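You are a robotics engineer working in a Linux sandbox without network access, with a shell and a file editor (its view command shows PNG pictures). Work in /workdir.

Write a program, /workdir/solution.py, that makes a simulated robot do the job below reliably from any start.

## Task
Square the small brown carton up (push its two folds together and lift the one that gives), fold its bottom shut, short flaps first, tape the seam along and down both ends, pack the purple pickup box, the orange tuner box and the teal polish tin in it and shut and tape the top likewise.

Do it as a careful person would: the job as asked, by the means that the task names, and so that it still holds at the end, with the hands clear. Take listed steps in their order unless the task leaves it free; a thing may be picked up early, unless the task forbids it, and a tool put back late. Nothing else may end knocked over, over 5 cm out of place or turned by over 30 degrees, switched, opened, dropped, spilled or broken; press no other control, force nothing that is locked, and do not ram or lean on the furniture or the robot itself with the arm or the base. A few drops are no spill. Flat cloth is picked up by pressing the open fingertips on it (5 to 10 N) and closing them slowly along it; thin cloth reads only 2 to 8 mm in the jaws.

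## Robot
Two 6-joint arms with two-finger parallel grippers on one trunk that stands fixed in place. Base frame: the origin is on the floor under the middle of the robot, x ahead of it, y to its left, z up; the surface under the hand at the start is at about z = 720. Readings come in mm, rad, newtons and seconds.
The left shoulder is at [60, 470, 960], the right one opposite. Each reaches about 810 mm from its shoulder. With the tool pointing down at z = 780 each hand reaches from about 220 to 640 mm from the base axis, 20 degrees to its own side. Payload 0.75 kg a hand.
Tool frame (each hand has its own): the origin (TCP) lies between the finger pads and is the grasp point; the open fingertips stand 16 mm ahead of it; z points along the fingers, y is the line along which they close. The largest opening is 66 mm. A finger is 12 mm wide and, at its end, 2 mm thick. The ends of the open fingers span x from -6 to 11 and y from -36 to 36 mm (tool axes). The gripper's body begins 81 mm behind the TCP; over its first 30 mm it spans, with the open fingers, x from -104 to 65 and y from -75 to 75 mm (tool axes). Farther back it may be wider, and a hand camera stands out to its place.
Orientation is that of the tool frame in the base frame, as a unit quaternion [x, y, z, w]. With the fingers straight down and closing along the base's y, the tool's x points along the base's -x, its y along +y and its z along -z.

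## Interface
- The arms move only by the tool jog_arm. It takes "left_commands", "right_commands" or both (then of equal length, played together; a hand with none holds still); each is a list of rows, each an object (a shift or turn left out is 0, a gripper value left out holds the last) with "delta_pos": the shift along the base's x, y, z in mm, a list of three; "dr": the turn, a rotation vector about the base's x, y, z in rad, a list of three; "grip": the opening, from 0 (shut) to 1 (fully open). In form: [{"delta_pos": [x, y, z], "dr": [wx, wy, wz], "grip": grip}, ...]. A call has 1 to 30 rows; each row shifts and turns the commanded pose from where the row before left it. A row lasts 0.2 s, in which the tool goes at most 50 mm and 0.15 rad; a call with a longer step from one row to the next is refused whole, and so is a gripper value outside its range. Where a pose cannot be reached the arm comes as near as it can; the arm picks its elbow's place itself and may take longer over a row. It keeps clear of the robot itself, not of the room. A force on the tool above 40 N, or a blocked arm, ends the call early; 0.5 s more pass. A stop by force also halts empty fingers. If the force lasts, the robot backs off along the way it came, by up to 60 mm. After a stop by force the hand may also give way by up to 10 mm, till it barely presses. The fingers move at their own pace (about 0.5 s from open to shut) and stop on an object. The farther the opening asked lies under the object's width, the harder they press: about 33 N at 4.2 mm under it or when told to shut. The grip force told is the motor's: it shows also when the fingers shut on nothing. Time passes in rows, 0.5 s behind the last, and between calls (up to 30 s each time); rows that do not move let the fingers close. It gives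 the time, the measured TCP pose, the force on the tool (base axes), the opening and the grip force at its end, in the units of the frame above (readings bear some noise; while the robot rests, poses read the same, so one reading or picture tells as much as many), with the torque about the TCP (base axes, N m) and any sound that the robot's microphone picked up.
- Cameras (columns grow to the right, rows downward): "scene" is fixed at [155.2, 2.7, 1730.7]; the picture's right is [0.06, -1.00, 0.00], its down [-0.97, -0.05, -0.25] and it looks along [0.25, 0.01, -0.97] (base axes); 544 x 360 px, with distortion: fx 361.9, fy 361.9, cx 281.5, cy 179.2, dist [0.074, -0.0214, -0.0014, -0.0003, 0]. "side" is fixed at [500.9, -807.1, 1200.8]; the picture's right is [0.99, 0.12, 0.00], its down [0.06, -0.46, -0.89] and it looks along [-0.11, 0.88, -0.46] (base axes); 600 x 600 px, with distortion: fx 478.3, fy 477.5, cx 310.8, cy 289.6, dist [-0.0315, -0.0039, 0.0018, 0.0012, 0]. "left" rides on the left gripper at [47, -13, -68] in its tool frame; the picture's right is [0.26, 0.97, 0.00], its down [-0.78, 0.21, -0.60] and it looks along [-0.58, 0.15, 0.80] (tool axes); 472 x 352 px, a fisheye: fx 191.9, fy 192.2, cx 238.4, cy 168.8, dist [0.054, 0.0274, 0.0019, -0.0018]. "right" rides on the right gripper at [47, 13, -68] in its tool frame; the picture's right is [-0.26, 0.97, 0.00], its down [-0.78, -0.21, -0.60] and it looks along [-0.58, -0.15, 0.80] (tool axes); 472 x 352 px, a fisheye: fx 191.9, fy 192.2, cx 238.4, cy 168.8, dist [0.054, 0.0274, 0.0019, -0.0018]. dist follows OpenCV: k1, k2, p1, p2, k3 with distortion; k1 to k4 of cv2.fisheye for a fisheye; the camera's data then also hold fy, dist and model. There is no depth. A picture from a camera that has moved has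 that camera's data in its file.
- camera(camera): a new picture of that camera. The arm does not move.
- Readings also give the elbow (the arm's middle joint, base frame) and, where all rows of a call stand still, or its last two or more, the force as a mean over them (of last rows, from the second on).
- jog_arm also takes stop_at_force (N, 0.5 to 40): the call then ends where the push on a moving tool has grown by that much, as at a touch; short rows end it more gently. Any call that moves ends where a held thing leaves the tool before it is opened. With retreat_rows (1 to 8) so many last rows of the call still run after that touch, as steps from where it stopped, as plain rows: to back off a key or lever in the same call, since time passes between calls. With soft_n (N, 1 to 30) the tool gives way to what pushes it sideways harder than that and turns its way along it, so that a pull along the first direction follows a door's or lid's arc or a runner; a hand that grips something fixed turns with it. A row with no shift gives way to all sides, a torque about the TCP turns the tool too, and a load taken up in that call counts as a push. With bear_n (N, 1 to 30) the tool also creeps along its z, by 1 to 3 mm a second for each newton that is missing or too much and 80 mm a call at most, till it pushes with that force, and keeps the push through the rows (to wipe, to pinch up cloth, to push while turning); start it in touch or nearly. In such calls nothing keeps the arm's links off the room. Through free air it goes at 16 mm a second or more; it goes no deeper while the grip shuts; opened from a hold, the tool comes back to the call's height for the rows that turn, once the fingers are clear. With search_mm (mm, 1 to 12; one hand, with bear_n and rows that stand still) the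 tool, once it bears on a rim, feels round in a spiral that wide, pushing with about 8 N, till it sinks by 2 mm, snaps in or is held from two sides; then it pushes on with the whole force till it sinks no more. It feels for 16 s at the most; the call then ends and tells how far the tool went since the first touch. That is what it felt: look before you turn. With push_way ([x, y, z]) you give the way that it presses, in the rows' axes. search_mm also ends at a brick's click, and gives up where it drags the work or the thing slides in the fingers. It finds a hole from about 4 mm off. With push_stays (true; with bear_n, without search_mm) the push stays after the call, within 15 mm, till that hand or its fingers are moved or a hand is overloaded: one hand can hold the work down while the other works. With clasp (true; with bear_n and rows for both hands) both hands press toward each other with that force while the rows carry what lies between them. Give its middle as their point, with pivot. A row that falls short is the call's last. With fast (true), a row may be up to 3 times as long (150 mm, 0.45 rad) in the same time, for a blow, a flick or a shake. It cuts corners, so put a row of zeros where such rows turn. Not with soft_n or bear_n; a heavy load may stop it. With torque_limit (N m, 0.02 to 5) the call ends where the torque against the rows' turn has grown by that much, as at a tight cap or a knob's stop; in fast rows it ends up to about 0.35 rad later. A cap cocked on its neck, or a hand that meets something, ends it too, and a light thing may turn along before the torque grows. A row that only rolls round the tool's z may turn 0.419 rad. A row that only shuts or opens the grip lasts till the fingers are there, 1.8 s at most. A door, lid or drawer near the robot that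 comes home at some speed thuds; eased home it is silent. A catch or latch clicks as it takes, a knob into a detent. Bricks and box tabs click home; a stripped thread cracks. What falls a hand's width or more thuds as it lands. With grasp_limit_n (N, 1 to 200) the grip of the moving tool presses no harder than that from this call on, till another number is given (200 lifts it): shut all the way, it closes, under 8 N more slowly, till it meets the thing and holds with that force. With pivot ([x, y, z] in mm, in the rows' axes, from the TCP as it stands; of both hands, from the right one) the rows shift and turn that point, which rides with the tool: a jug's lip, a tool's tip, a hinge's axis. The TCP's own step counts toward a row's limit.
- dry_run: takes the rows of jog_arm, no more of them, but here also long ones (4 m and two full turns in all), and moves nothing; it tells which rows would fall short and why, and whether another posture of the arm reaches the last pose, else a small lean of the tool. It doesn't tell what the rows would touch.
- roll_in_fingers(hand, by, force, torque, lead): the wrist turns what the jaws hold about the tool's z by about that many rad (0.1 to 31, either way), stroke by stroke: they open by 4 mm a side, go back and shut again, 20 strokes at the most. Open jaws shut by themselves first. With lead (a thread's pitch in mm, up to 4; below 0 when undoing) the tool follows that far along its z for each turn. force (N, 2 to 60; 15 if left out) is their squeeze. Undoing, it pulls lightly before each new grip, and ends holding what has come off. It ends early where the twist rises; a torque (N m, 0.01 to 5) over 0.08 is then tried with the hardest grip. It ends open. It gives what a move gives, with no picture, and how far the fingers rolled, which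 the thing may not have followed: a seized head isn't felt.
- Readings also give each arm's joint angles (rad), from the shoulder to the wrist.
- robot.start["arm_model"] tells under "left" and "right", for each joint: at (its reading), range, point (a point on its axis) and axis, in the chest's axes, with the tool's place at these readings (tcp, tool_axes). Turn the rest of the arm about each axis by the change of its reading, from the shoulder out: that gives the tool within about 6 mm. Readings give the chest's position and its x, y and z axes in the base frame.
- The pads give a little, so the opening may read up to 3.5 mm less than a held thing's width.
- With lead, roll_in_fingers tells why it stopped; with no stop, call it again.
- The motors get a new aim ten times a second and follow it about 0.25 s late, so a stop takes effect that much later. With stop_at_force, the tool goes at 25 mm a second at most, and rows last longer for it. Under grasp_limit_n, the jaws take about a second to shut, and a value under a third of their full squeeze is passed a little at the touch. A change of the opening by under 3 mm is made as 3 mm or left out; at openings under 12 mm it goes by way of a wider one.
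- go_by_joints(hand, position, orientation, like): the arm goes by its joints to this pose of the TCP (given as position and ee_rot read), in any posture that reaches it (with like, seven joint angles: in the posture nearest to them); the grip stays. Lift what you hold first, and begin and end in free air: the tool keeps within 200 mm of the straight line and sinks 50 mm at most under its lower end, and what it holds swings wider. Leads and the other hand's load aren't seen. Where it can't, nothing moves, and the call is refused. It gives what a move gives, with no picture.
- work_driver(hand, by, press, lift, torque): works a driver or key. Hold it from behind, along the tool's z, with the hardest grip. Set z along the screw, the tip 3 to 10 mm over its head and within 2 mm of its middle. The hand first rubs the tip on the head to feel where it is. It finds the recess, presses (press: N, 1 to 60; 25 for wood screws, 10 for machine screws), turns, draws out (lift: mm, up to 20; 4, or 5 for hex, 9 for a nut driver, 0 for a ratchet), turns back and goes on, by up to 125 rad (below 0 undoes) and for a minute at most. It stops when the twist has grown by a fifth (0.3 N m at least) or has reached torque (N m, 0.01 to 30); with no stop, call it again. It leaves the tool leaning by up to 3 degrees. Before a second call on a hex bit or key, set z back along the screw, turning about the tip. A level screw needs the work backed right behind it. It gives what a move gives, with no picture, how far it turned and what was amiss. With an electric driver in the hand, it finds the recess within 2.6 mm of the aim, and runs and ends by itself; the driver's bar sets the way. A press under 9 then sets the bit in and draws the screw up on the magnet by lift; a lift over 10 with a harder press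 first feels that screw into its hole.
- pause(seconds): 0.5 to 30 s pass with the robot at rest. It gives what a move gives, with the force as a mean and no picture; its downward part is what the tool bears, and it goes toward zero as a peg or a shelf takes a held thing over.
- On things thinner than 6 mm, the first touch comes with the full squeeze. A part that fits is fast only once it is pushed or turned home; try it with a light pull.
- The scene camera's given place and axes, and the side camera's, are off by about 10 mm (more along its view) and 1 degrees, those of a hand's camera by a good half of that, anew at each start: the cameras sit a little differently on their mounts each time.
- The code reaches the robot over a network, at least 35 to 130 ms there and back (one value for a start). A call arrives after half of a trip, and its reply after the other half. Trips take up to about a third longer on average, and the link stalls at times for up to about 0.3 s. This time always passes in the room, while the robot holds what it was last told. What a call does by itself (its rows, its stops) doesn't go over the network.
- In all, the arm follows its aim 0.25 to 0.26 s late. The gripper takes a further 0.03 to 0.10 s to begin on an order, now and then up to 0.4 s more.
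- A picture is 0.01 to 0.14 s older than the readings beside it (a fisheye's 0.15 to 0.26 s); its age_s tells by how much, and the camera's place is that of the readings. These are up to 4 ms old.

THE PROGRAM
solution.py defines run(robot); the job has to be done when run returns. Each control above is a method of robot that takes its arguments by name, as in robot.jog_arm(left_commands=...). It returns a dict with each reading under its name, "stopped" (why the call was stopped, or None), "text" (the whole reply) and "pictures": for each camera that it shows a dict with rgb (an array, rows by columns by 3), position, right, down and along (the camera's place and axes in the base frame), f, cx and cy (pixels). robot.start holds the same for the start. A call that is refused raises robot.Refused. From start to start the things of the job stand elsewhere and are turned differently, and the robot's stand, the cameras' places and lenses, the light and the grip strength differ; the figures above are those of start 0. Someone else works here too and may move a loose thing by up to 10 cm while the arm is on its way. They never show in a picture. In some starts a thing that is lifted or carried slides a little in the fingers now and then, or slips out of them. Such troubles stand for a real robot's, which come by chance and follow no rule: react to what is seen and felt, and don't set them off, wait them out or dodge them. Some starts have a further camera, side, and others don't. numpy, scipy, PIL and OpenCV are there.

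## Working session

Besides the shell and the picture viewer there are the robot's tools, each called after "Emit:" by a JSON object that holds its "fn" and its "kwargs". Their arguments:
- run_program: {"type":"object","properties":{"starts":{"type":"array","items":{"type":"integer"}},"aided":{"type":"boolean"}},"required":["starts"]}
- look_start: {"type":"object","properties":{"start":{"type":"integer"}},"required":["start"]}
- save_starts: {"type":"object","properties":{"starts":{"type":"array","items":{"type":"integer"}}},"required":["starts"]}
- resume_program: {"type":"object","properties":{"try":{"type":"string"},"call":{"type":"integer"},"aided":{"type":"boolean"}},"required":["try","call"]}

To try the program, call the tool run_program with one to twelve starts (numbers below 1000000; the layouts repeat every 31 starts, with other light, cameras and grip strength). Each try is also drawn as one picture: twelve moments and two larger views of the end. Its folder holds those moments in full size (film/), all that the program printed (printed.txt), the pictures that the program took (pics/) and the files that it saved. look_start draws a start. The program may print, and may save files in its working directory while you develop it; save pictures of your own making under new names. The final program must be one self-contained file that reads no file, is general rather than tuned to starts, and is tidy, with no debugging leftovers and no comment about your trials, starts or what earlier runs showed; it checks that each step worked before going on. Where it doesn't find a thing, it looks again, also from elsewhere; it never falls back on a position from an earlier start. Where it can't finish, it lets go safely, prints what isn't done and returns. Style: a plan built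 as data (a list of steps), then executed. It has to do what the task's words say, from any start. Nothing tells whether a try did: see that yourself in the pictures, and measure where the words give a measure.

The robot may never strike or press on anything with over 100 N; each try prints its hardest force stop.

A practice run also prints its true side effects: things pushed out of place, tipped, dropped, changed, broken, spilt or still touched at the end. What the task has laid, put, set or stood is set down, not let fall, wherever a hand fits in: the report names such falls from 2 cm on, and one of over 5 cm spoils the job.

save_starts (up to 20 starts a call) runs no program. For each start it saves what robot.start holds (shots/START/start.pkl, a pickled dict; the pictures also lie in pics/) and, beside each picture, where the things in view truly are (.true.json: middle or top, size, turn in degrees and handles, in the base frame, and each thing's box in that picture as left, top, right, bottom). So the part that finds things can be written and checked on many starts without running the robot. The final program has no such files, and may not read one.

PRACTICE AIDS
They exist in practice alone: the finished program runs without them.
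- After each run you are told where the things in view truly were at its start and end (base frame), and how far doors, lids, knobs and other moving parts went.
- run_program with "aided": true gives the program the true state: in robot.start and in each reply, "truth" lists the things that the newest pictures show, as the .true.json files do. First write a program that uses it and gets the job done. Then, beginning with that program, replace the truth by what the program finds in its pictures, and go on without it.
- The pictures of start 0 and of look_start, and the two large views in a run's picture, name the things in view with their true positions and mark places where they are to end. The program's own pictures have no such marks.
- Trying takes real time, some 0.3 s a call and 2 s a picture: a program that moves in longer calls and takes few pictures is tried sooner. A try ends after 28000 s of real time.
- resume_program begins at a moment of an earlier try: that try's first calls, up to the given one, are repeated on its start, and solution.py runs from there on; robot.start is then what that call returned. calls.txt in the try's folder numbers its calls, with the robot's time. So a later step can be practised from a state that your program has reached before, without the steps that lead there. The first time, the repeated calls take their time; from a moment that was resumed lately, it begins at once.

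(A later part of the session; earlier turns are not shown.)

```bash
cd /workdir; cat src/e_sight.py; cat dev/steps.py
```

```text
# ---------------------------------------------------------------------------------------------------------------------
# Looking: pictures, finding things in them, and the calibration of cameras and joints
# ---------------------------------------------------------------------------------------------------------------------
def mounted(view, zero_error, mount_error):
    """Where a hand's camera truly was, given the errors of the joints' zeros and of its mount."""
    told, true = view.hand.pose(view.told), view.hand.pose(view.told + zero_error)
    camera = view.given.moved(np.r_[told.R @ mount_error[:3], told.R @ mount_error[3:]])
    return camera.moved(np.r_[true.p - told.p, turn_between(told.R, true.R)], told.p)


def view_of(picture, name, hands, error):
    view = View(picture)
    view.name, view.hand = name, next((hand for hand in hands if hand.name == name), None)
    if view.hand:
        view.told = view.hand.joints - view.hand.zero_error
        view.camera = mounted(view, view.hand.zero_error, view.hand.mount_error)
    else:
        view.camera = view.given.moved(error)
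    for hand in hands:
        elbow, wrist, tcp, forearm, _, tool = hand.links(hand.joints)
        parts = gripper_parts(hand.gap, hand.side)
        for part in parts[:3] if hand is view.hand else parts:
            view.leave_out(tcp + part @ tool.T, 7 if hand is view.hand else 2)
        if hand is not view.hand:
            cube = CORNERS @ forearm.T * 36
            for a, b in ((hand.shoulder, elbow), (elbow, wrist), (wrist, tcp - tool[:, 2] * 150)):
                view.leave_out(np.concatenate([a + cube, b + cube]), 2)
    return view


def refine(things, views, spread=(12, 12, 4), blurs=(4, 3, 2, 1.5, 1, 0.8, 0.7), start=None, others=()):
    """The things moved onto their edges in the views, and how well they match there. Others may hide them."""
    count = len(spread) * len(things)
    screens = [box.corners()[BOX_FACES] for other in others for box in other.boxes()]

    def moved(values):
        return [thing.moved(by) for thing, by in zip(things, values[:count].reshape(len(things), -1))]

    def model(values):
        shown, result = moved(values), []
        for view, by in zip(views, values[count:].reshape(-1, 6)):
            outline = outline_of(shown, view.camera.place)
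            result.append((view, view.camera.moved(by), Outline(outline.edges, np.concatenate([outline.faces, *screens]))))
        return result

    wobbles = [vec(2, 2, 2, 0.4, 0.4, 0.4) * bool(view.hand and len(views) > 1) for view in views]
    spreads = np.concatenate([np.tile(spread, len(things)), *wobbles])
    result = fit(model, np.zeros(len(spreads)), spreads, blurs, None if start is None else np.r_[start, np.zeros(6 * len(views))])
    return moved(result.values), result


def sweep(thing, views, radius, yaws, count=4):
    """The few shifts and turns of a thing that lay its outline best on edges, in views from afar."""
    dx, dy = np.meshgrid(*[np.arange(-radius, radius + 1, 3.0)] * 2)
    scores = np.zeros((len(yaws), *dx.shape))
    for view in views:
        slopes = [cv2.Sobel(view.marks, -1, *order, scale=0.2) for order in ((1, 0), (0, 1))]
        layers = []
        for angle in np.arange(0, 180, 22.5):
            size = norm(slopes[0] * cosd(angle) + slopes[1] * sind(angle)).astype(np.float32)
            size = size ** 2 / (size ** 2 + 0.07 ** 2)
            layers.append((cv2.GaussianBlur(size, (0, 0), 0.8) - cv2.GaussianBlur(size, (0, 0), 5)) * view.usable)
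        for score, yaw in zip(scores, yaws):
            outline = thing.moved([0, 0, yaw]).outline(view.camera.place)
            which, share, pixels, normals = outline.pieces(view, view.camera, 9, everywhere=True)
            points = outline.points(which, share)
            steps = [(view.camera.pixel(points + way * 40) - view.camera.pixel(points - way * 40)) / 80 for way in (X, Y)]
            for pixel, normal, a, b in zip(pixels, normals, *steps):
                layer = layers[round(azimuth(normal) / 22.5) % 8]
                score += sample(layer, pixel + dx[..., None] * a + dy[..., None] * b)
    found = []
    for _ in range(count):
        k, row, column = np.unravel_index(scores.argmax(), scores.shape)
        found.append(vec(dx[row, column], dy[row, column], yaws[k]))
        scores[max(k - 2, 0):k + 3, max(row - 3, 0):row + 4, max(column - 3, 0):column + 4] = -np.inf
    return found


def slot_depth(carton, view):
    """How much darker the flat carton is where the slots between its upper flaps should be."""
    along, out = np.meshgrid(np.arange(-14, 15, 2.0), np.r_[-112:-58:4, 60:114:4])
    points = carton.at(-1, 1) + along[..., None] * carton.axes[:, 0] + out[..., None] * carton.axes[:, 2]
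    pixels = view.camera.pixel(points)
    tones = sample(view.tone, pixels)[(sample(view.usable, pixels) > 0.99).all(1)]
    return np.median(tones) - tones.mean(0).min() if len(tones) else 0.0


def spot(thing, view, around, radius):
    """Find a thing that lies on the table by its colours and then its edges, or None."""
    top = TABLE + 8 if isinstance(thing, Carton) else thing.middle[2] + thing.size[2] / 2
    plain = len(thing.paint()) == 1
    yaws = [0] if isinstance(thing, Tin) else range(0, 180 if plain else 360, 4 if plain else 6)
    peaks = locate(view, thing.paint(), top, around, radius, yaws, 4.0 if plain and len(yaws) > 1 else 2.5)
    score, yaw, place = max(peaks)
    if isinstance(thing, Carton):
        guesses = [max(thing.placed(place, yaw), thing.placed(place, yaw + 180), key=lambda c: slot_depth(c, view))]
    else:
        rival = max((peak for peak in peaks if abs(wrap(peak[1] - yaw)) > 90), default=(0,))
        guesses = [thing.placed(place, yaw)] + ([thing.placed(rival[2], rival[1])] if rival[0] > 0.7 * score else [])
    (found,), result = max((refine([guess], [view]) for guess in guesses), key=lambda found: found[1].score)
    return found if score > 0.3 and result.match > 0.3 else None


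def find_leaflet(view):
    """A leaning wall that stands for the leaflet, set on the edge of its white face that is nearest to the robot."""
    white = cv2.morphologyEx((view.colours()['white'] * view.usable > 0.7).astype(np.uint8), cv2.MORPH_CLOSE, np.ones((5, 5)))
    _, labels, stats, _ = cv2.connectedComponentsWithStats(white)
    points = view.camera.on_level(np.argwhere(labels > 0)[:, ::-1], TABLE)
    inside = (points[:, 0] > 480) & (points[:, 0] < 1100) & (np.abs(points[:, 1]) < 650)
    parts = labels[labels > 0]
    if inside.sum() < 300:
        return []
    hull = cv2.convexHull(points[inside & (parts == np.bincount(parts[inside]).argmax()), :2].astype(np.float32))[:, 0]
    hull = cv2.approxPolyDP(hull, 8, True)[:, 0]
    a, b = max(zip(hull, np.roll(hull, -1, 0)), key=lambda side: side[0][1] - side[1][1])
    axes = turn(Z, azimuth(a - b) - 90) @ turn(Y, 20)
    return [Box(at_height((a + b) / 2, TABLE) + axes @ vec(50, 0, 140), axes, vec(100, max(norm(a - b), 420) + 30, 300))]


def align(view, things):
    """How the view's camera has to be moved to see the things where they are taken to be, or None."""
    outline = outline_of(things, view.camera.place)

    def model(by):
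        return [(view, view.given.moved(by), outline)]

    spread, step = ([16] * 3 + [4] * 3, 3) if view.hand else ([14] * 3 + [1.5] * 3, 1)
    tries = np.concatenate([np.zeros((1, 3)), CORNERS, np.eye(3) * 2, np.eye(3) * -2]) * step
    rough = max((fit(model, np.zeros(6), spread, (7, 6, 5, 4, 3, 2, 1.5), np.r_[0, 0, 0, angles]) for angles in tries),
                key=lambda result: result.score)
    fine = fit(model, np.zeros(6), spread, (2, 1.5, 1, 1), rough.values)
    return fine.values if fine.match > 0.42 and fine.count > 50 else None


def bundle(things, starts, hands, blurs, loose=(30, 30, 3)):
    """Fit the things, the cameras and the joints' zeros together, from how each view is taken to lie off.

    Sets the hands' errors and the views' cameras; a view that fits ill with the rest is left out."""
    wobble, first = [1.5, 1.5, 1.5, 0.3, 0.3, 0.3], 24 + 3 * len(things)

    def parts(values):
        arms = {hand: (np.radians(part[:6]), part[6:]) for hand, part in zip(hands, values[:24].reshape(2, 12))}
        moved = [thing.moved(by) for thing, by in zip(things, values[24:first].reshape(-1, 3))]
        return moved, arms, dict(zip(starts, values[first:].reshape(-1, 6)))

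    def model(values):
        moved, arms, offs = parts(values)
        outline = outline_of(moved, None)
        return [(view, (mounted(view, *arms[view.hand]) if view.hand else view.given).moved(by), outline)
                for view, by in offs.items()]

    while True:
        spread = np.concatenate([[1.5, 1.5, 1.5, 4, 1.5, 3, 4, 4, 7, 0.6, 0.6, 0.6] * 2, list(loose) * len(things),
                                 *(wobble if view.hand else [10, 10, 10, 1, 1, 1] for view in starts)])
        start = np.concatenate([*(np.r_[np.degrees(hand.zero_error), hand.mount_error] for hand in hands),
                                np.zeros(3 * len(things)), *starts.values()])
        moved, arms, offs = parts(fit(model, np.zeros(len(spread)), spread, blurs, start).values)
        odd = {view: norm(by / wobble) for view, by in offs.items() if view.hand}
        if max(odd.values(), default=0) < 4.5:
            break
        del starts[max(odd, key=odd.get)]
    for hand in hands:
        hand.zero_error, hand.mount_error = arms[hand]
    return moved, offs


def calibrate(things, views, hands, loose=(30, 30, 3)):
    """Make all views agree, first on the first thing alone. Gives the things and how each view of use lay off."""
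    starts = {view: align(view, things[:1]) for view in views}
    (lead,), offs = bundle(things[:1], {v: by for v, by in starts.items() if by is not None}, hands, (1, 1.5, 1.5, 1, 1), loose)
    before = views[0].camera
    for view in views:
        view.camera = mounted(view, view.hand.zero_error, view.hand.mount_error) if view.hand else view.given
        view.camera = view.camera.moved(offs.get(view, np.zeros(6)))
    others = [thing.placed(views[0].camera.on_level(before.pixel(thing.middle), thing.middle[2]), thing.yaw) for thing in things[1:]]
    if loose[0]:
        others, _ = refine(others, views, blurs=(6, 5, 4, 3, 2, 1.5))
    else:
        others = things[1:]
    starts = {view: offs.get(view, np.zeros(6)) for view in views if view.hand or view in offs}
    return bundle([lead, *others], starts, hands, (3, 2, 1.5, 1, 1, 0.8), loose)
LOW, HIGH, MID = V(9, 0, 16), V(-4, 0, 16), V(2.5, 0, 16)
def tip(p, R, at=LOW, grip=None): return (p - R @ at, R, grip)
def touch_down(b, h, way=-Z, far=25, force=4):
    return b.go(**{h.name[0].upper(): (h.cp + way * far, None)}, v=2, stop_at_force=force)['stopped']

def slide_flat(b, m, fold, yaw):
    L, R = b.L, b.R; a0 = m.at(-1, -1); a0[2] = TABLE; y0 = azimuth(m.R[:, 0])
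    def poses(f, z):
        az = y0 + f * (yaw - y0); a = a0 + (fold - a0) * f + Z * z
        return dict(L=tip(a + heading(az) * 45, aim(az, 30), grip=1), R=tip(a + heading(az) * 270, aim(az + 180, 15), grip=1))
    b.go(**poses(0, 120)); b.go(**poses(0, 28), v=20); b.to(**poses(0, 24), v=5, tol=2.5, tries=2)
    touch_down(b, R); touch_down(b, L); sh(b, 'on flat')
    p0 = poses(0, 0); off = {k: h.p - p0[k][0] for k, h in (('L', L), ('R', R))}
    path = [poses(f, 0) for f in np.linspace(0, 1, 5)]
    b.go(**{k: [lean(h, p[k][0] + off[k], p[k][1], -Z * 7) for p in path] for k, h in (('L', L), ('R', R))}, v=8, w=0.04); sh(b, 'slid')
    b.go(L=(L.p + Z * 50, None), R=(R.p + Z * 50, None)); sh(b, 'up')

def open_tube(b, m, tilts=(23, 24), push=21):
    L, R = b.L, b.R; d = m.R[:, 0] * V(1, 1, 0); az = azimuth(d); a = m.at(-1, -1); a[2] = TABLE
    RL, RR = aim(az, tilts[0]), aim(az + 180, tilts[1])
    def both(z): return dict(L=tip(a - d * 15 + Z * z, RL, grip=0.6), R=tip(a + d * 365 + Z * z, RR, grip=0.6))
    b.go(**both(50)); b.go(**both(18), v=15); b.to(**both(10), v=5, tol=1.5, tries=2)
    touch_down(b, R); touch_down(b, L); l0, r0 = L.p + RL @ LOW, R.p + Z
    b.go(R=(R.cp + Z * 2, None), L=lean(L, L.p, RL, -Z * 6), v=2); lift = 0
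    for k in range(14):
        F = max(R.f @ d, 0)
        if F > push - 2.5: break
        r0 = r0 + d * ((R.p - r0) @ d); lift = np.clip(lift + 0.5 * (r0[2] - R.p[2]), -4, 4)
        b.go(R=lean(R, r0 + Z * lift, RR, -d * min(push, F + 6)), L=lean(L, l0 - RL @ LOW, RL, d * 0.8 * max(F - 2, 0) - Z * 6), v=4); sh(b, 'ramp')
    r0 = r0 + d * ((R.p - r0) @ d); hinge = r0 + RR @ HIGH - SHORT * (d * cosd(2) + Z * sind(2))
    def span(): return np.linalg.norm(R.p + R.R @ HIGH - L.p - L.R @ HIGH)
    def hands(th, F, top):
        f = np.interp(top, (40, 100), (0, 1)); shift = d * 45 * f; up = max(0, th - 90) * 0.75
        Rl = aim(az, np.interp(top, (40, 75, 125), (tilts[0], 40, 44))); Rr = aim(az + 180, np.interp(th, (45, 90, 125), (tilts[1], 52, 62)))
        left = LONG * (d * (1 - cosd(up)) + Z * sind(up)); p = hinge + SHORT * (d * cosd(th - up) + Z * sind(th - up)); way = unit(p - (hinge - d * LONG + left))
        return (lean(L, l0 + shift + left + Z * min(4, 20 * f) - Rl @ LOW, Rl, way * F * 0.8 - Z * 6 * (top <= 40)), lean(R, p + shift - Rr @ HIGH, Rr, -way * F))
    def sweep(angles, forces, top=0):
        l, r = zip(*[hands(t, F, max(t, top)) for t, F in zip(angles, forces)]); b.go(L=list(l), R=list(r), v=8); sh(b, 'th%d span %.1f' % (angles[-1], span()))
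    flat = span(); sweep([8, 14], [push] * 2); sweep([20, 30, 38], [15, 10, 7])
    if span() > flat - 9:
        sweep([30, 20, 10, 2], [5, 7, 7, 5]); b.go(R=(R.p + d * 15 + Z * 4, None), L=(L.p + Z * 4, None), v=8); b.go(R=(R.p + Z * 50, None), L=(L.p + Z * 50, None))
        return False
    sweep(range(45, 101, 5), [5] * 12)
    sweep(range(105, 121, 5), [5] * 4); sweep([125, 130], [6, 7]); b.snap('side')
    for k in range(3):
        b.call('pause', seconds=15); sweep(range(125, 99, -5), [3] * 6, 130); sweep(range(105, 131, 5), [5] * 6, 130)
    sweep(range(125, 59, -5), np.linspace(3, 0, 14), 130)
    b.go(R=(R.cp + d * 50, None), L=(L.cp + Z * 6 - d * 8, None)); b.go(L=(L.cp + Z * 150 - d * 40, None)); sh(b, 'open')
    return True

def held_by(h, m0, p0, R0):
    """The hand's pose that brings the carton, taken at m0 from (p0, R0), to the middle c and the axes R."""
    return lambda c, R: (c + R @ m0.R.T @ (p0 - m0.c), R @ m0.R.T @ R0)

def stand_up(b, m, spot, yaw):
    h = b.R; e3 = m.R[:, 2]; g = m.g; z = -unit(e3 + g * 0.9); Rg = frame_x(z, unit(e3 - g / 0.9))
    p = m.at(1, -0.1, 47 + FLAP - 25); up = np.column_stack([heading(yaw), heading(yaw + 90), Z]); rv = rotvec(up @ m.R.T); end = V(*spot, TABLE + 121)
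    def carry(pose):
        return [pose(m.c + Z * 50, m.R)] + [pose((m.c + (end - m.c) * f) * V(1, 1, 0) + Z * (TABLE + 170), Rot.from_rotvec(rv * f).as_matrix() @ m.R) for f in np.linspace(0, 1, 7)[1:]]
    b.go(R=(h.cp + Z * 70, None)); b.reach(h, [(p - z * 60 + Z * 70, Rg), (p - z * 60, Rg), (p, Rg)] + carry(held_by(h, m, p, Rg)), 0.6)
< truncated lines 244-249 >
...=pose(end + Z * 15, up), v=8, tol=2, tries=2); sh(b, 'low', 'r')
    b.to(R=pose(end, up), v=4, tol=2, tries=2); sh(b, 'down', 'r')
    b.go(R=(None, None, 0.5)); b.go(R=(h.cp - h.R[:, 2] * 80, None), v=15); sh(b, 'free', 'r')

def swivel(b, m, spot, yaw):
    """Pinch the right short flap from above and bring the standing carton to the spot and heading."""
    h = b.R; up = np.sign(m.R[2, 2]); p = m.at(1, 0, up * (47 + FLAP - 25)); o = np.cross(m.g, Z); Rg = frame(-Z, o * np.sign(o[1]))
    to = turn(Z, yaw - azimuth(m.R[:, 0])) @ m.R; end = V(*spot, m.c[2])
    b.reach(h, [(p + Z * 70, Rg), (p, Rg), held_by(h, m, p, Rg)(end, to)], 0.6); b.to(R=(p, Rg), v=12, tol=2, tries=2)
    b.go(R=(None, None, 0)); pose = held_by(h, m, h.p, h.R); sh(b, 'pinched', 'r')
    b.go(R=[pose(m.c + Z * 14, m.R), pose(end + Z * 14, to)], v=12, w=0.08); b.to(R=pose(end, to), v=4, tol=2, tries=3)
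    b.go(R=(None, None, 0.5)); b.go(R=(h.cp + Z * 80, None), v=15); sh(b, 'swivelled', 'r')

def flap_frames(m, short):
    """Hinge middle and outward way of the two upper flaps of a pair, the left hand's first."""
    up = np.sign(m.R[2, 2])
    if short: out = [(m.at(i, 0, up * 47), unit(np.cross(m.g, m.R[:, 2])) * i) for i in (-1, 1)]
    else: out = [(m.at(0, j, up * 50.5), m.R[:, 1] * j) for j in (-1, 1)]
    return sorted([(H, unit(o * V(1, 1, 0))) for H, o in out], key=lambda f: -f[1][1])
def on_flap(f, phi, rho, tilt, roll=0, grip=0, along=0):
    H, o = f
    return tip(H + rho * (Z * cosd(phi) - o * sind(phi)) + 6 * (o * cosd(phi) + Z * sind(phi)) + np.cross(Z, o) * along, aim(azimuth(-o), tilt, roll), MID, grip)
def best_roll(h, make, rolls=(0, 180)):
    sc = [(min(0.3, posture(h.side, make(r))[0]) + 0.1 * (ease(h.side, [(h.cp, h.cR)] + make(r), h.q) > 0.1), r) for r in rolls]; print('   rolls', h.name, sc)
    return max(sc)[1]
def park(b, h):
    k = h.name[0].upper(); b.go(**{k: (h.cp * V(1, 1, 0) + Z * max(h.cp[2], 1030), None)})
    b.reach(h, [(V(330, 260 * h.side, 1040), aim(-45 * h.side, 15))])
def start_flap(b, h, m, f, to=42):
    H, o = f; Rg = frame(-Z, o * np.sign(o @ h.R[:, 1])); p = H + Z * 52; k = h.name[0].upper()
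    b.go(**{k: (p + Z * 40, Rg, 0.5)}); b.to(**{k: (p, Rg)}, v=12, tol=2, tries=2); b.go(**{k: (None, None, 0)}); sh(b, 'pinched', 'r')
    p0, R0 = h.p, h.R; H = p0 * V(1, 1, 0) + Z * H[2]; ax = np.cross(o, Z)
    def at(phi, F): T = turn(ax, phi); return lean(h, H + T @ (p0 - H), T @ R0, -Z * F, H)
    b.go(**{k: [at(phi, 3) for phi in np.linspace(0, to + 6, 6)]}, w=0.06); sh(b, 'bent', 'r'); b.call('pause', seconds=2)
    b.go(**{k: [at(to - 10, 1), at(to - 20, 0)]}, w=0.06); b.go(**{k: (None, None, 0.6)}); sh(b, 'open', 'r'); b.go(**{k: (h.p - h.R[:, 2] * 80, None)}, v=15); sh(b, 'free', 'r')
def take_gun(b, u=-46, tilt=0):
    h = b.R; c, G = gun_true(b); az = azimuth(G[:, 0]); p = c + G @ V(u, -18, 0); p[2] = 741; b.mem['gun'] = (c, G)
    for d in (0, 3, -3, 6, -6, 9, -9, 12, -12, 15, -15):
        Rg = aim(az + d, tilt, 180); path = [(p + Z * 130, Rg), (p, Rg)]
        if ease(-1, path, ik(-1, *path[0])[0]) > 0.06: break
    print('gun az', az, d, np.degrees(ik(-1, p, Rg)[0]))
    b.reach(h, path, 0.75); b.to(R=(p + Z * 70, Rg), tries=2); b.snap('right', 'side'); b.go(R=(h.cp - Z * 60, None), v=5); b.to(R=(p, Rg), v=10, tol=2, tries=3); b.go(R=(None, None, 0)); b.show('gun', 'r')
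    b.go(R=(h.cp + Z * 50, None), v=10); b.go(R=(h.cp + Z * 150, None)); gun_report(b, 'lifted', X)
def finger(p, R, side, gap, F=None, h=None):
    """The pose that puts the tip of the finger on that side (along the tool's y) at p."""
    at = MID + Y * side * gap / 2
    q = lean(h, p - R @ at, R, F, p) if F is not None else (p - R @ at, R)
    return (*q, gap / 66)
def fork(b, h, corner, along, inward, tag=''):
    """corner: where the hinges of the short and the long flap meet; along, inward: the ways into the carton from there."""
    k = h.name[0].upper(); R0 = aim(azimuth(along), 62); side = np.sign(R0[:, 1] @ inward); ax = np.cross(Z, inward); I = corner + along * 38 + inward * 36
    b.reach(h, [finger(I + Z * 110 - along * 25, R0, side, 66), finger(I, R0, side, 66), finger(I, turn(ax, 80) @ R0, side, 0)], 1)
    b.to(**{k: finger(I + Z * 55 - along * 10, R0, side, 66)}, tries=3); off = h.cp - h.p; sh(b, 'over')
    def at(a, gap, dz, F, ds=0): p = finger(I + Z * dz + inward * ds, turn(ax, a) @ R0, side, gap, -Z * F, h); return (p[0] + off * V(1, 1, 0), p[1], p[2])
    b.go(**{k: at(0, 66, -4, 9)}, v=10); sh(b, 'down'); b.snap('side')
    for a, gap, dz, F, ds in ((20, 62, -2, 9, 0), (35, 52, 0, 9, 4), (50, 40, 3, 8, 8), (65, 24, 6, 6, 10), (78, 8, 9, 4, 12)):
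        b.go(**{k: at(a, gap, dz, F, ds)}, w=0.07); sh(b, 'a%d' % a)
    b.snap('side', 'scene'); b.call('pause', seconds=4)
    b.go(**{k: (h.cp + Z * 6, None, 0.3)}); b.go(**{k: (h.cp - along * 70 + Z * 8, None)}, v=12); sh(b, 'out'); b.go(**{k: (h.cp + Z * 100, None)})
class Taper:
    def __init__(s, b):
        s.b = b; m = true_carton(b); s.T = -m.R[:, 0] * np.sign(-m.R[1, 0]); s.top = m.c + Z * 52.3; s.o, s.G = gun_in_hand(b); s.off = (b.R.cp - b.R.p)
    def pose(s, a, z, lam, F=None):
        Rg = gun_R(s.T, lam) @ s.G.T; p = s.top + s.T * a + Z * z
        return (p - Rg @ s.o, Rg) if F is None else lean(s.b.R, p - Rg @ s.o, Rg, F, p)
    def rep(s, tag=''):
        b = s.b; T = s.T; c, Gw = gun_true(b); r = c + Gw @ ROLLER - true_carton(b).c - Z * 52.3; o1, G1 = gun_in_hand(b)
        print(b.n, tag, 'roller', V(r @ T, r @ np.cross(Z, T), r[2]).round(), 'lean %.0f tilt %.0f yaw %.0f' % (np.degrees(np.arctan2(-Gw[:, 0] @ T, -Gw[2, 0])), np.degrees(Gw[2, 2]), np.degrees(Gw[:, 2] @ T)), 'hand', o1.round(), 'fR', V(b.R.f @ T, b.R.f[2]).round(), 'fL', V(b.L.f @ T, b.L.f[2]).round(), true_carton(b).c.round(), flaps(b))
    def step(s, a, z, lam, F=None, v=5):
        q = s.pose(a, z, lam, F); r = s.b.go(R=(q[0] + s.off, q[1]), v=v, w=0.08); s.rep(); return r
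    def settle(s, a, z, lam):
        s.step(a, z, lam, v=15)
        for k in range(2): s.o, s.G = gun_in_hand(s.b); s.off = s.b.R.cp - s.b.R.p; s.step(a, z, lam)
class Servo(Taper):
    def __init__(s, b):
        Taper.__init__(s, b); s.off = np.zeros(3); s.rot = np.eye(3)
    def step(s, a, z, lam, F=None, v=4, tries=1, gain=0.7, w=0.06):
        b = s.b
        for k in range(tries):
            m = true_carton(b); s.top = m.c + Z * 52.3; s.T = -m.R[:, 0] * np.sign(-m.R[1, 0]) * V(1, 1, 0)
            f = None if F is None else s.T * F[0] + Z * F[1]
            Rg = s.rot @ gun_R(s.T, lam) @ s.G.T; want = s.top + s.T * a + Z * z; p = want + s.off
            q = (p - Rg @ s.o, Rg) if F is None else lean(b.R, p - Rg @ s.o, Rg, f, p)
            r = b.go(R=q, v=v, w=w); c, Gw = gun_true(b); e = want - (c + Gw @ ROLLER)
            if F is not None: e = e - unit(f) * (e @ unit(f))
            s.off = s.off + gain * e; s.rot = Rot.from_rotvec(gain * rotvec(gun_R(s.T, lam) @ Gw.T)).as_matrix() @ s.rot
        s.rep('(%d %d %d %s) off%s' % (a, z, lam, F, V(s.off @ s.T, s.off @ np.cross(Z, s.T), s.off[2]).round())); return r
def turn_over(b, m, spot, az, az1, F=13, h=58):
    L, R = b.L, b.R; spot = V(*spot); Rl = aim(-85, 48)
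    def poses(c, az, z, ph, half, f, rise=0, pitch=10):
        d = heading(az) * cosd(rise) + Z * sind(rise); Rr = turn(d, -ph) @ aim(az + 180, 90 - rise - pitch * cosd(ph) ** 5, 90); o = V(*c, z); pr, pl = o + d * half, o - d * half
        return (*lean(L, pl - Rl @ HIGH + Z * 8, Rl, d * f, pl), 0), (*lean(R, pr - Rr @ MID + d * 25 * abs(d @ Rr[:, 1]), Rr, -d * f, pr), 0.75)
    z0 = TABLE + 173 - h; c0 = m.c[:2]; way = [(c0, az, z0, 0), (c0, az, 880, 0)] + [(spot, az, 905, ph) for ph in range(0, 181, 10)] + [(spot, az1, 830, 180)]
    l, r = poses(*way[0], 135, 0); b.go(L=(L.cp + Z * 100, None), R=(R.cp + Z * 100, None)); b.reach(L, [(l[0] + Z * 120, l[1]), l], 0)
    b.reach(R, [(r[0] + Z * 100, r[1]), r] + [poses(*w, 108, 0)[1] for w in way], 0.75); b.go(L=l, R=r); b.to(L=l, R=r, tries=3); sh(b, 'beside')
    offs = [(k.cp - k.p) for k in (L, R)]
    def run(ws, f, half=108, rise=0, pitch=10, **k):
        l, r = zip(*[poses(*w, half, f, rise, pitch) for w in ws]); b.go(L=[(p + offs[0], Rm, g) for p, Rm, g in l], R=[(p + offs[1], Rm, g) for p, Rm, g in r], **k); sh(b, 'z%d ph%d' % ws[-1][2:])
    run(way[:1], 0, 114, v=5); run(way[:1], F, v=4); run(way[1:3], F, v=12); b.snap('side')
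    for i in range(3, 21, 6): run(way[i:i + 6], F, w=0.12); b.snap('side')
    run(way[21:], F, v=10); run([(spot, az1, TABLE + h + 12, 180)], F, rise=7, v=4); b.snap('side'); run([(spot, az1, TABLE + h + 8, 180)], F, rise=5, pitch=28, v=4); b.snap('side')
    run([(spot, az1, TABLE + h, 180)], F, rise=0, pitch=33, v=4); run([(spot, az1, TABLE + h, 180)], 0, 130, 0, 33, v=6)
    b.go(L=(L.cp + Z * 200, None), R=(R.cp + Z * 200, None)); sh(b, 'clear'); b.snap('side', 'scene')
def item(b, name):
    t = b.truth[name]; return V(*t['centre']), t['yaw'], t['size']
def irep(b, name):
    t = b.truth[name]; print('   ', name, t['centre'], 'yaw', t['yaw'], 'tilt', t['tilt'], t['foot_top_z'], 'n', t['n'])
def relay(b, name, spot, az1, F=12):
    h = b.L; c, yaw, size = item(b, name); p = c + Z * (size[2] / 2 - 8); end = V(*spot, TABLE + size[2] - 8); best = []
    for a in ((yaw, yaw + 180) if size[0] > 60 else (yaw, yaw + 180)):
        for tilt in (0, 10, 20, -10, -20):
            for a1 in (az1, az1 + 180):
                R0, R1 = aim(a, tilt), aim(a1, tilt); path = [(p + Z * 110, R0), (p, R0), (p + Z * 110, R0), (end + Z * 120, R1), (end, R1)]
                best.append((min(0.3, posture(1, path)[0]) - abs(tilt) * 0.002 - abs(wrap(np.radians(a1 - a))) * 0.02, path))
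    s, path = max(best, key=lambda e: e[0]); print('relay', round(s, 2))
    b.reach(h, path, 1); b.to(L=(p + Z * 45, path[0][1]), tries=3); b.go(L=(h.cp - Z * 30, None), v=8); b.to(L=path[1], v=6, tries=2); b.go(L=(None, None, 0), grasp_limit_n=F); b.show('held', 'l')
    b.go(L=path[2:4]); b.to(L=(end + Z * 12, path[4][1]), tries=3); touch_down(b, h, force=3); b.show('down', 'l'); b.go(L=(None, None, 1)); b.go(L=(h.cp + Z * 120, None)); irep(b, name)
    b.go(L=(V(300, 260, 950), None))
def pack(b, name, along, lam, F=200, tilt=20):
    h = b.R; c, yaw, size = item(b, name); m = true_carton(b); box = size[0] > 60; rad = azimuth(c - V(60, -470, 0))
    az = (yaw - rad + 90) % 180 - 90 + rad if box else rad; R0 = aim(az, tilt); p = c + heading(az) * (20 if box else -5) + Z * (size[2] / 2 + 1)
    e1 = heading(azimuth(m.R[:, 0] * np.sign(-m.R[1, 0]))); e2 = np.cross(Z, e1); R1 = turn(e2, -lam * np.sign(along)) @ aim(azimuth(e2), tilt); end = m.c * V(1, 1, 0) + e1 * along + e2 * 26 + Z * 778
    way = [(p + Z * 120, R0), (p, R0), (p * V(1, 1, 0) + Z * 980, R0), (end * V(1, 1, 0) + Z * 980, R1), (end, R1)]
    b.go(R=(h.cp * V(1, 1, 0) + Z * 1000, None)); b.reach(h, [(p + Z * 240, R0)] + way, 1); b.to(R=(p + Z * 40, R0), tries=3); b.go(R=(h.cp - Z * 28, None), v=8); b.to(R=(p, R0), v=6, tries=2); b.go(R=(None, None, 0), grasp_limit_n=F); b.show('held', 'r'); b.snap('right')
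    b.go(R=way[2:4]); irep(b, name); b.to(R=(end + Z * 165, R1), tries=3); b.go(R=(h.cp - Z * 125, None), v=12); b.to(R=(end + Z * 35, R1), tries=2, v=5); sh(b, 'in', 'r'); touch_down(b, h, far=45, force=3); sh(b, 'down', 'r'); irep(b, name); b.snap('side', 'scene')
    b.go(R=(None, None, 1)); b.go(R=(h.cp + Z * 30 - e1 * 10 * np.sign(along), None), v=6); b.go(R=(h.cp + Z * 180, None)); sh(b, 'out', 'r'); irep(b, name)
def close_flaps(b, m, hand=1, F=8):
    L, R = b.L, b.R; G = {}
    def look():
        m = true_carton(b); e1 = heading(azimuth(m.R[:, 0] * np.sign(-m.R[1, 0]))); G.update(e1=e1, n=np.cross(Z, e1), top=m.c + Z * 50.5)
    def pose(h, depth, side_, z, roll=0, gap=0, f=(0, 0, 0), steep=0):
        """depth: in from the end; side_: in from its long flap; z: over the hinges."""
        along, inward = G['e1'] * h.side, -G['n'] * h.side * hand; yaw, tilt = G[h]; R0 = aim(azimuth(along) + yaw, tilt - steep); s = np.sign(R0[:, 1] @ inward)
        Rg = turn(np.cross(Z, inward), roll) @ R0
        p = G['top'] + along * (depth - 105) + inward * (side_ - 70) + Z * z; at = MID + Y * s * gap / 2
        return (*lean(h, p - Rg @ at, Rg, along * f[0] + inward * f[1] - Z * f[2], p), gap / 66)
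    def short(phi, F): return dict(depth=45 * sind(phi) - 5 * cosd(phi), side_=70, z=45 * cosd(phi) + 7 * sind(phi) - 3.5, f=(F * cosd(phi), 0, F * sind(phi)))
    def long_(psi, F, rho=46): return dict(depth=100, side_=rho * sind(psi) - 4 * cosd(psi), z=rho * cosd(psi) + 7 * sind(psi), f=(0, F * cosd(psi), F * sind(psi)), steep=8)
    A0 = [dict(depth=-30, side_=70, z=42)]; A1 = [short(p, f) for p, f in ((0, 4), (15, 6), (30, 5), (50, 4), (70, 4), (90, 4), (100, 4))]
    B0 = [dict(depth=10, side_=70, z=45), dict(depth=-30, side_=60, z=40), dict(depth=-25, side_=34, z=36, gap=66)]
    B1 = [dict(depth=22, side_=34, z=32, gap=66), dict(depth=38, side_=34, z=-4, gap=66, f=(0, 0, F))]
    B2 = [dict(depth=38, side_=s, z=-4, roll=a, gap=g, f=(0, fl, F)) for a, g, s, fl in ((25, 66, 36, 0), (40, 62, 38, 3), (52, 54, 40, 3), (62, 44, 42, 3), (70, 34, 44, 2), (72, 26, 45, 2))]
    B3 = [dict(depth=38, side_=48, z=2, roll=60, gap=60, f=(0, 0, 2)), dict(depth=-25, side_=48, z=12, roll=60, gap=60)]
    C0 = [dict(depth=-30, side_=-5, z=60, steep=8), dict(depth=100, side_=-12, z=60, steep=8)]; C1 = [long_(p, f) for p, f in ((15, 0), (30, 2), (45, 4), (60, 5), (75, 5), (90, 6))]
    look()
    for h in (L, R):
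        def path(v): G[h] = v; return [pose(h, **k) for k in A0 + A1 + B0 + B1 + B2 + B3 + C0 + C1]
        sc = {v: round(min(0.3, posture(h.side, path(v))[0]) - 0.004 * abs(v[0]) - 0.002 * abs(v[1] - 54), 2) for v in [(y, t) for y in (0, -8, 8) for t in (48, 54, 60)]}; print(sc)
        way = path(max(sc, key=sc.get)); b.reach(h, [(way[0][0] + Z * 90, way[0][1])] + way, 0)
    off = {}
    def settle(k):
        b.to(L=pose(L, **k), R=pose(R, **k), tries=3); off.update({h: h.cp - h.p for h in (L, R)})
    def run(ks, tag, gain=0, **o):
        b.go(**{h.name[0].upper(): [(p + off[h], Rg, g) for p, Rg, g in (pose(h, **k) for k in ks)] for h in (L, R)}, **o); sh(b, tag)
        for h in (L, R): off[h] = off[h] + np.clip(gain * (pose(h, **dict(ks[-1], f=(0, 0, 0)))[0] - h.p), -6, 6)
    settle(A0[0]); run(A1[:3], 'short 30', v=5); run(A1[3:], 'short', v=8); b.call('pause', seconds=3); run(B0, 'out', v=15)
    look(); settle(B0[-1]); keep = dict(off); run(B1, 'fork', 0.7, v=8); run(B1[1:], 'fork', 0.5, v=8); b.snap('side')
    for k in B2: run([k], 'roll%d' % k['roll'], 0.5, v=6, w=0.08)
    b.snap('side'); print([(off[h] - keep[h]).round() for h in (L, R)]); off.update(keep)
    b.call('pause', seconds=3); run(B3[:1], 'loose', v=6); run(B3[1:], 'out', v=10); look(); run(C0, 'over'); settle(C0[1]); b.snap('side'); run(C1[:3], 'long', 0.6, v=6); run(C1[3:], 'long', v=6); b.snap('side'); b.call('pause', seconds=4); run(C0[1:2], 'up'); b.snap('side')
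```

```bash
cd /workdir; sed -n 52,66p dev/steps.py; cat dev/aid.py; for r in 039 040 041; do echo "=== $r"; f=$(ls -d runs/${r}*/solution.py | head -1); awk '/RESUME *=/{p=1} p' $f | tail -40; done; cat tools/log.sh; cat tools/env2.py; ls runs | tail -8
```

```text
    """The hand's pose that brings the carton, taken at m0 from (p0, R0), to the middle c and the axes R."""
    return lambda c, R: (c + R @ m0.R.T @ (p0 - m0.c), R @ m0.R.T @ R0)

def stand_up(b, m, spot, yaw):
    h = b.R; e3 = m.R[:, 2]; g = m.g; z = -unit(e3 + g * 0.9); Rg = frame_x(z, unit(e3 - g / 0.9))
    p = m.at(1, -0.1, 47 + FLAP - 25); up = np.column_stack([heading(yaw), heading(yaw + 90), Z]); rv = rotvec(up @ m.R.T); end = V(*spot, TABLE + 121)
    def carry(pose):
        return [pose(m.c + Z * 50, m.R)] + [pose((m.c + (end - m.c) * f) * V(1, 1, 0) + Z * (TABLE + 170), Rot.from_rotvec(rv * f).as_matrix() @ m.R) for f in np.linspace(0, 1, 7)[1:]]
    b.go(R=(h.cp + Z * 70, None)); b.reach(h, [(p - z * 60 + Z * 70, Rg), (p - z * 60, Rg), (p, Rg)] + carry(held_by(h, m, p, Rg)), 0.6)
    b.go(R=(p - z * 60, Rg)); b.to(R=(p, Rg), v=10, tol=2, tries=2); sh(b, 'at flap', 'r'); print(np.degrees(h.q))
    b.go(R=(None, None, 0)); sh(b, 'pinched', 'r'); b.snap('side')
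    pose = held_by(h, m, h.p, h.R); way = carry(pose)
    b.go(R=way[:1], v=15); sh(b, 'lifted', 'r')
    b.go(R=way[1:], v=25, w=0.1); sh(b, 'turned', 'r'); print(np.degrees(h.q))
    b.to(R=pose(end + Z * 15, up), v=8, tol=2, tries=2); sh(b, 'low', 'r')
from scipy.optimize import least_squares
ROLLER = V(142.5, -51.5, 0)
def gun_true(b, guess=None):
    t = b.truth['red tape gun']; c = V(*t['centre']); hv = V(*t['handles'][0]) - c
    def res(r):
        R = Rot.from_rotvec(r).as_matrix(); u = R[:, 0]
        ext = np.abs(R[2]) @ V(307, 125, 58)
        return np.r_[R @ V(-93.8, -18.2, 0) - hv, np.degrees(np.arccos(np.clip(R[2, 2], -1, 1))) - t['tilt'],
                     2 * np.hypot(u[0], u[1]) * np.degrees(wrap(np.arctan2(u[1], u[0]) - np.radians(t['yaw']))), (ext - np.diff(t['foot_top_z'])) / 2]
    gs = [rotvec(guess)] if guess is not None else Rot.random(20, random_state=1).as_rotvec()
    r = min((least_squares(res, g) for g in gs), key=lambda r: r.cost)
    return c, Rot.from_rotvec(r.x).as_matrix()
def gun_in_hand(b):
    c, R = gun_true(b); h = b.R
    return h.R.T @ (c + R @ ROLLER - h.p), h.R.T @ R
def gun_R(travel, lean):
    u = -(Z * cosd(lean) + travel * sind(lean)); w = -(travel * cosd(lean) - Z * sind(lean))
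    return np.column_stack([u, w, np.cross(u, w)])
def gun_report(b, tag, travel):
    c, R = gun_true(b); o, G = gun_in_hand(b)
    print('   gun', tag, 'roller', c + R @ ROLLER, 'lean %.0f' % np.degrees(np.arctan2(-R[:, 0] @ travel, -R[2, 0])), 'n', (R[:, 2] * 100).round(), 'in hand', o.round(), 'u', (G[:, 0] * 100).round(), 'M', np.round(b.R.m * 100))
def true_carton(b):
    T = {k[7:]: t for k, t in b.truth.items() if k.startswith('carton ') and 'pivot' in t}
    n = max(t.get('n', 0) for t in T.values()); T = {k: t for k, t in T.items() if t.get('n', 0) == n}
    th = [180 - t['now'] if k == 'back wall' else t['now'] for k, t in T.items() if k.endswith('wall')]
    m = Carton(V(0, 0, 0), np.eye(3), th[0] if th else b.mem.get('th', 90)); b.mem['th'] = m.th; A, B = [], []; g = m.g; o = np.cross(g, Z)
    for k, t in T.items():
        w = k.split()
        if w[1] == 'wall': p, ax = m.at(*{'right': (1, -1), 'back': (1, 1), 'left': (-1, 1)}[w[0]]), Z
        else:
            e = 1 if w[1] == 'bottom' else -1
            p, ax = {'front': (m.at(0, -1, e * 50.5) - Y * 1.7, -X), 'back': (m.at(0, 1, e * 50.5) + Y * 1.7, X), 'right': (m.at(1, 0, e * 47) + o * 1.7, -g), 'left': (m.at(-1, 0, e * 47) - o * 1.7, g)}[w[0]]; ax = ax * e
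        A += [p - ax * 30, p + ax * 30]; B += [V(*t['pivot']) - V(*t['axis']) * 30, V(*t['pivot']) + V(*t['axis']) * 30]
    A, B = np.array(A), np.array(B); R = Rot.align_vectors(B - B.mean(0), A - A.mean(0))[0].as_matrix()
    return Carton(B.mean(0) - R @ A.mean(0), R, m.th)
def flaps(b): return ' '.join(''.join(w[0] if w != 'back' else 'k' for w in k.split()[1:3]) + '=%.0f' % t['now'] for k, t in sorted(b.truth.items()) if k.endswith('flap') and abs(t['now']) > 1)
def sh(b, tag='', hands='lr'):
    print(b.n, tag, ' | '.join('%s p%s e%s f%s o%.0f' % (h.name[0], h.p.round(), (h.p - h.cp).round(), h.f.round(), h.open) for h in (b.L, b.R) if h.name[0] in hands), true_carton(b), flaps(b))
=== 039
RESUME=(38,177)
def main(b):
    L, R = b.L, b.R; t = Taper(b); T = t.T; n = np.cross(Z, T)
    b.swing(R, [t.pose(-200, 20, -10), t.pose(-135, -45, -10), t.pose(0, 11, 0), t.pose(120, -40, 55)]); t.rep('turned'); print(np.degrees(R.q)); b.snap('side')
    Rl = aim(azimuth(-T), 38); p = t.top + T * 55
    b.reach(L, [tip(p + Z * 110, Rl, MID), tip(p, Rl, MID)], 1); b.to(L=tip(p + Z * 70, Rl, MID), tries=3); off = (L.cp - L.p) * V(1, 1, 0)
    q = lean(L, p + Z * 4 - Rl @ MID, Rl, -Z * 8); b.go(L=(q[0] + off, q[1]), v=8); sh(b, 'held', 'l')
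    t.o, t.G = gun_in_hand(b); t.settle(-140, -55, -15); b.snap('left')
    t.step(-119, -55, -15, T * 3); t.step(-119, -55, -15, T * 7); r = t.step(-119, -20, -15, T * 7); b.snap('side'); r = t.step(-119, -5, -12, T * 5)
    t.step(-116, 8, -8, T * 2 - Z * 4); t.step(-108, 11, -4, T * 1 - Z * 6); t.step(-60, 11, 0, T * 2 - Z * 6); t.step(10, 11, 0, T * 2 - Z * 6)
    b.go(L=(L.p + Z * 25 + T * 20, None), v=8); t.rep('left off'); b.go(L=(L.cp + Z * 40 + T * 40 - n * 60, None)); b.snap('side', 'left')
    Rl = aim(-95, 42); p = t.top - T * 25 - n * 48
    b.go(L=tip(p + Z * 50 - n * 60, Rl, MID, 0)); t.step(55, 11, 5, T * 2 - Z * 6)
    b.to(L=tip(p + Z * 20, Rl, MID), tries=3); off = (L.cp - L.p) * V(1, 1, 0); q = lean(L, p - Rl @ MID, Rl, -Z * 10); b.go(L=(q[0] + off, q[1]), v=8); t.rep('left on')
    t.step(100, 11, 20, T * 2 - Z * 6); t.step(108, 11, 30, T * 2 - Z * 6); t.step(116, 8, 42, -T * 3 - Z * 5); t.step(119, 0, 55, -T * 6 - Z * 2); b.snap('side', 'scene')
    t.step(119, -25, 60, -T * 7 - Z * 2); t.step(119, -55, 60, -T * 7 - Z * 2); b.snap('side')
    for lam in (50, 40, 30, 20): t.step(119, -55, lam, -T * 6)
    b.snap('side'); t.step(160, -50, 20); t.step(200, 0, 20); b.snap('side', 'scene')
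=== 040
RESUME=(39,225)
def main(b):
    L, R = b.L, b.R; t = Taper(b); T = t.T; n = np.cross(Z, T)
    b.go(L=(L.p + Z * 60, None)); 
    c, G = b.mem['gun']; az = azimuth(G[:, 0]); p = c + G @ V(-46, -18, 0); p[2] = 741; Rg = aim(az - 9, 0, 180)
    b.go(R=[(R.cp + Z * 80, None), (R.cp + Z * 80 - T * 250, None)]); b.swing(R, [(p + Z * 250, Rg), (p, Rg)]); gun_report(b, 'over', X)
    b.reach(L, [(t.top + T * 175 + Z * 30, aim(azimuth(-T), 35))], 1); b.snap('left', 'scene')
    b.go(L=(L.cp + Z * 80, None)); b.snap('left')
    b.go(R=(p + Z * 120, Rg), v=15); gun_report(b, '120', X)
    for z in (90, 60, 40, 20, 5): b.go(R=(p + Z * z, Rg), v=6); gun_report(b, z, X); b.show('', 'r')
    b.go(R=(None, None, 0.8)); gun_report(b, 'open', X); b.go(R=(R.cp + Z * 100, None)); b.snap('side')
=== 041
RESUME=(39,207)
def main(b):
    L, R = b.L, b.R; t = Servo(b); T = t.T; n = np.cross(Z, T); t.off = Z * 4
    t.step(76, 11, 5, (0, -6), tries=2); t.step(84, 11, 20, (0, -6), tries=2); t.step(88, 11, 35, (0, -6), tries=2); t.step(92, 11, 50, (0, -6), tries=2); t.step(98, 11, 55, (0, -6), tries=2); b.snap('left')
    t.step(104, 11, 55, (0, -5), tries=1); t.step(112, 10, 55, (0, -2), tries=1); t.step(120, 2, 55, None, tries=2); t.step(122, -6, 55, None, tries=2)
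    t.step(119, -6, 55, (-4, 0)); t.step(119, -6, 55, (-8, 0)); t.step(119, -20, 55, (-8, 0)); t.step(119, -40, 55, (-8, 0)); t.step(119, -60, 55, (-8, 0)); b.snap('left', 'scene')
    for lam in (45, 35, 25): t.step(119, -60, lam, (-7, 0))
    t.step(160, -50, 25); t.step(170, 60, 25)
    b.go(L=(L.p + Z * 40, None)); b.go(L=(L.p + Z * 60 - n * 100, None)); b.go(R=(R.cp + Z * 60 + n * 100, None)); b.go(R=(R.cp - T * 200 + n * 50, None))
    b.reach(L, [(t.top + T * 175 + Z * 90, aim(azimuth(-T), 35))], 1); b.snap('left')
#!/bin/bash
# logs of the newest run (all starts); optional: first step to show
cd /workdir; N=$(ls runs | tail -1 | cut -d_ -f1)
for R in runs/${N}_*; do echo "# $R"; if [ -n "$1" ]; then sed -n "/ == $1 /,\$p" $R/log.txt; grep -q " == $1 " $R/log.txt || tail -3 $R/log.txt; else cat $R/log.txt; fi | cut -c1-${2:-260}; done
import glob as _g, json, pickle, os, sys, time
for _f in sorted(_g.glob('/workdir/src/[a-y]_*.py')): exec(compile(open(_f).read(), _f, 'exec'), globals())
np.set_printoptions(precision=1, suppress=True, linewidth=200)
def start(s): return pickle.load(open(f'/workdir/shots/{s}/start.pkl', 'rb'))
def truth0(s):
    t = {}
    for c in ['scene', 'side', 'left', 'right']:
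        for th in json.load(open(f'/workdir/shots/{s}/pics/000_{c}.true.json'))['things']: t[th['name'].replace('small brown ', '')] = th
    return t
def draw(view, cam, outline, scale=2, im=None, colour=(0, 255, 255)):
    if im is None: im = cv2.resize(view.rgb, None, fx=scale, fy=scale, interpolation=cv2.INTER_CUBIC)
    _, _, px, n = outline.pieces(view, cam, 5)
    for p in (px + 0.5) * scale - 0.5: cv2.circle(im, (int(p[0] * 16), int(p[1] * 16)), 14, colour, -1, cv2.LINE_AA, 4)
    return im
def sheet(ims, cols, path='/workdir/view/m.png'):
    h = max(i.shape[0] for i in ims); w = max(i.shape[1] for i in ims); o = np.zeros((h * -(-len(ims) // cols), w * cols, 3), np.uint8)
    for k, i in enumerate(ims): o[k // cols * h:k // cols * h + i.shape[0], k % cols * w:k % cols * w + i.shape[1]] = i
    cv2.imwrite(path, o[..., ::-1])
def label(im, t): im = np.ascontiguousarray(im); cv2.putText(im, str(t), (3, 13), 0, 0.45, (255, 255, 0)); return im
NAMES = {'carton': 'carton', 'board': 'order board', 'purple box': 'purple pickup box', 'orange box': 'orange tuner box', 'tin': 'teal polish tin', 'gun': 'red tape gun'}
def true_carton(T, shear=90, still=False):
    T = {k[7:]: t for k, t in T.items() if k.startswith('carton ') and 'pivot' in t}
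    n = max(t.get('n', 0) for t in T.values()); T = {k: t for k, t in T.items() if t.get('n', 0) == n or still}
    th = [180 - t['now'] if k == 'back wall' else t['now'] for k, t in T.items() if k.endswith('wall')]
    m = Carton(vec(0, 0, 0), np.eye(3), th[0] if th else shear, np.zeros((2, 4))); A, B = [], []; g = m.slant; o = np.cross(g, Z)
    for k, t in T.items():
        w = k.split()
        if w[1] == 'wall': p, ax = m.at(*{'right': (1, -1), 'back': (1, 1), 'left': (-1, 1)}[w[0]]), Z
        else:
            e = 1 if w[1] == 'bottom' else -1; m.bends[(e + 1) // 2, ['front', 'right', 'back', 'left'].index(w[0])] = t['now']
            p, ax = {'front': (m.at(0, -1, e * 50.5) - Y * 1.7, -X), 'back': (m.at(0, 1, e * 50.5) + Y * 1.7, X), 'right': (m.at(1, 0, e * 47) + o * 1.7, -g), 'left': (m.at(-1, 0, e * 47) - o * 1.7, g)}[w[0]]; ax = ax * e
        A += [p - ax * 30, p + ax * 30]; B += [vec(*t['pivot']) - vec(*t['axis']) * 30, vec(*t['pivot']) + vec(*t['axis']) * 30]
    A, B = np.array(A), np.array(B); R = Rotation.align_vectors(B - B.mean(0), A - A.mean(0))[0].as_matrix()
    return Carton(B.mean(0) - R @ A.mean(0), R, m.shear, m.bends)
def true_things(t):
    out = {'carton': true_carton(t, still=True)}
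    for k, o in {**goods(), 'board': Block(vec(0, 0, TABLE + 4.5), np.eye(3), vec(150, 290, 9), 'any'), 'gun': Gun(vec(0, 0, TABLE + 29), np.eye(3))}.items():
        if NAMES[k] in t: out[k] = o.placed(vec(*t[NAMES[k]]['centre']), t[NAMES[k]]['yaw'])
    return out
import io
class _U(pickle.Unpickler):
    def persistent_load(s, i): return None if i == 'robot' else globals()[i]
def loads(b): return _U(io.BytesIO(b)).load()
def shot(f, H=None, errors=None):
    p, t, h = pickle.load(open(f, 'rb')); h = loads(h); name = f[:-4].split('_')[-1]
    if H:
        for a, b in zip(H, h): a.joints, a.gap = b.joints - b.zero_error + a.zero_error, b.gap
    return view_of(p, name, H or h, (errors or {}).get(name, np.zeros(6))), t
SURVEYS = sorted(_g.glob('/workdir/runs/06[12]_*'))
def last_truth(d): return pickle.load(open(sorted(_g.glob(d + '/s*.pkl'))[-1], 'rb'))[1]
062_start24
062_start27
062_start3
062_start30
062_start5
062_start7
063_start17
063_start25
```

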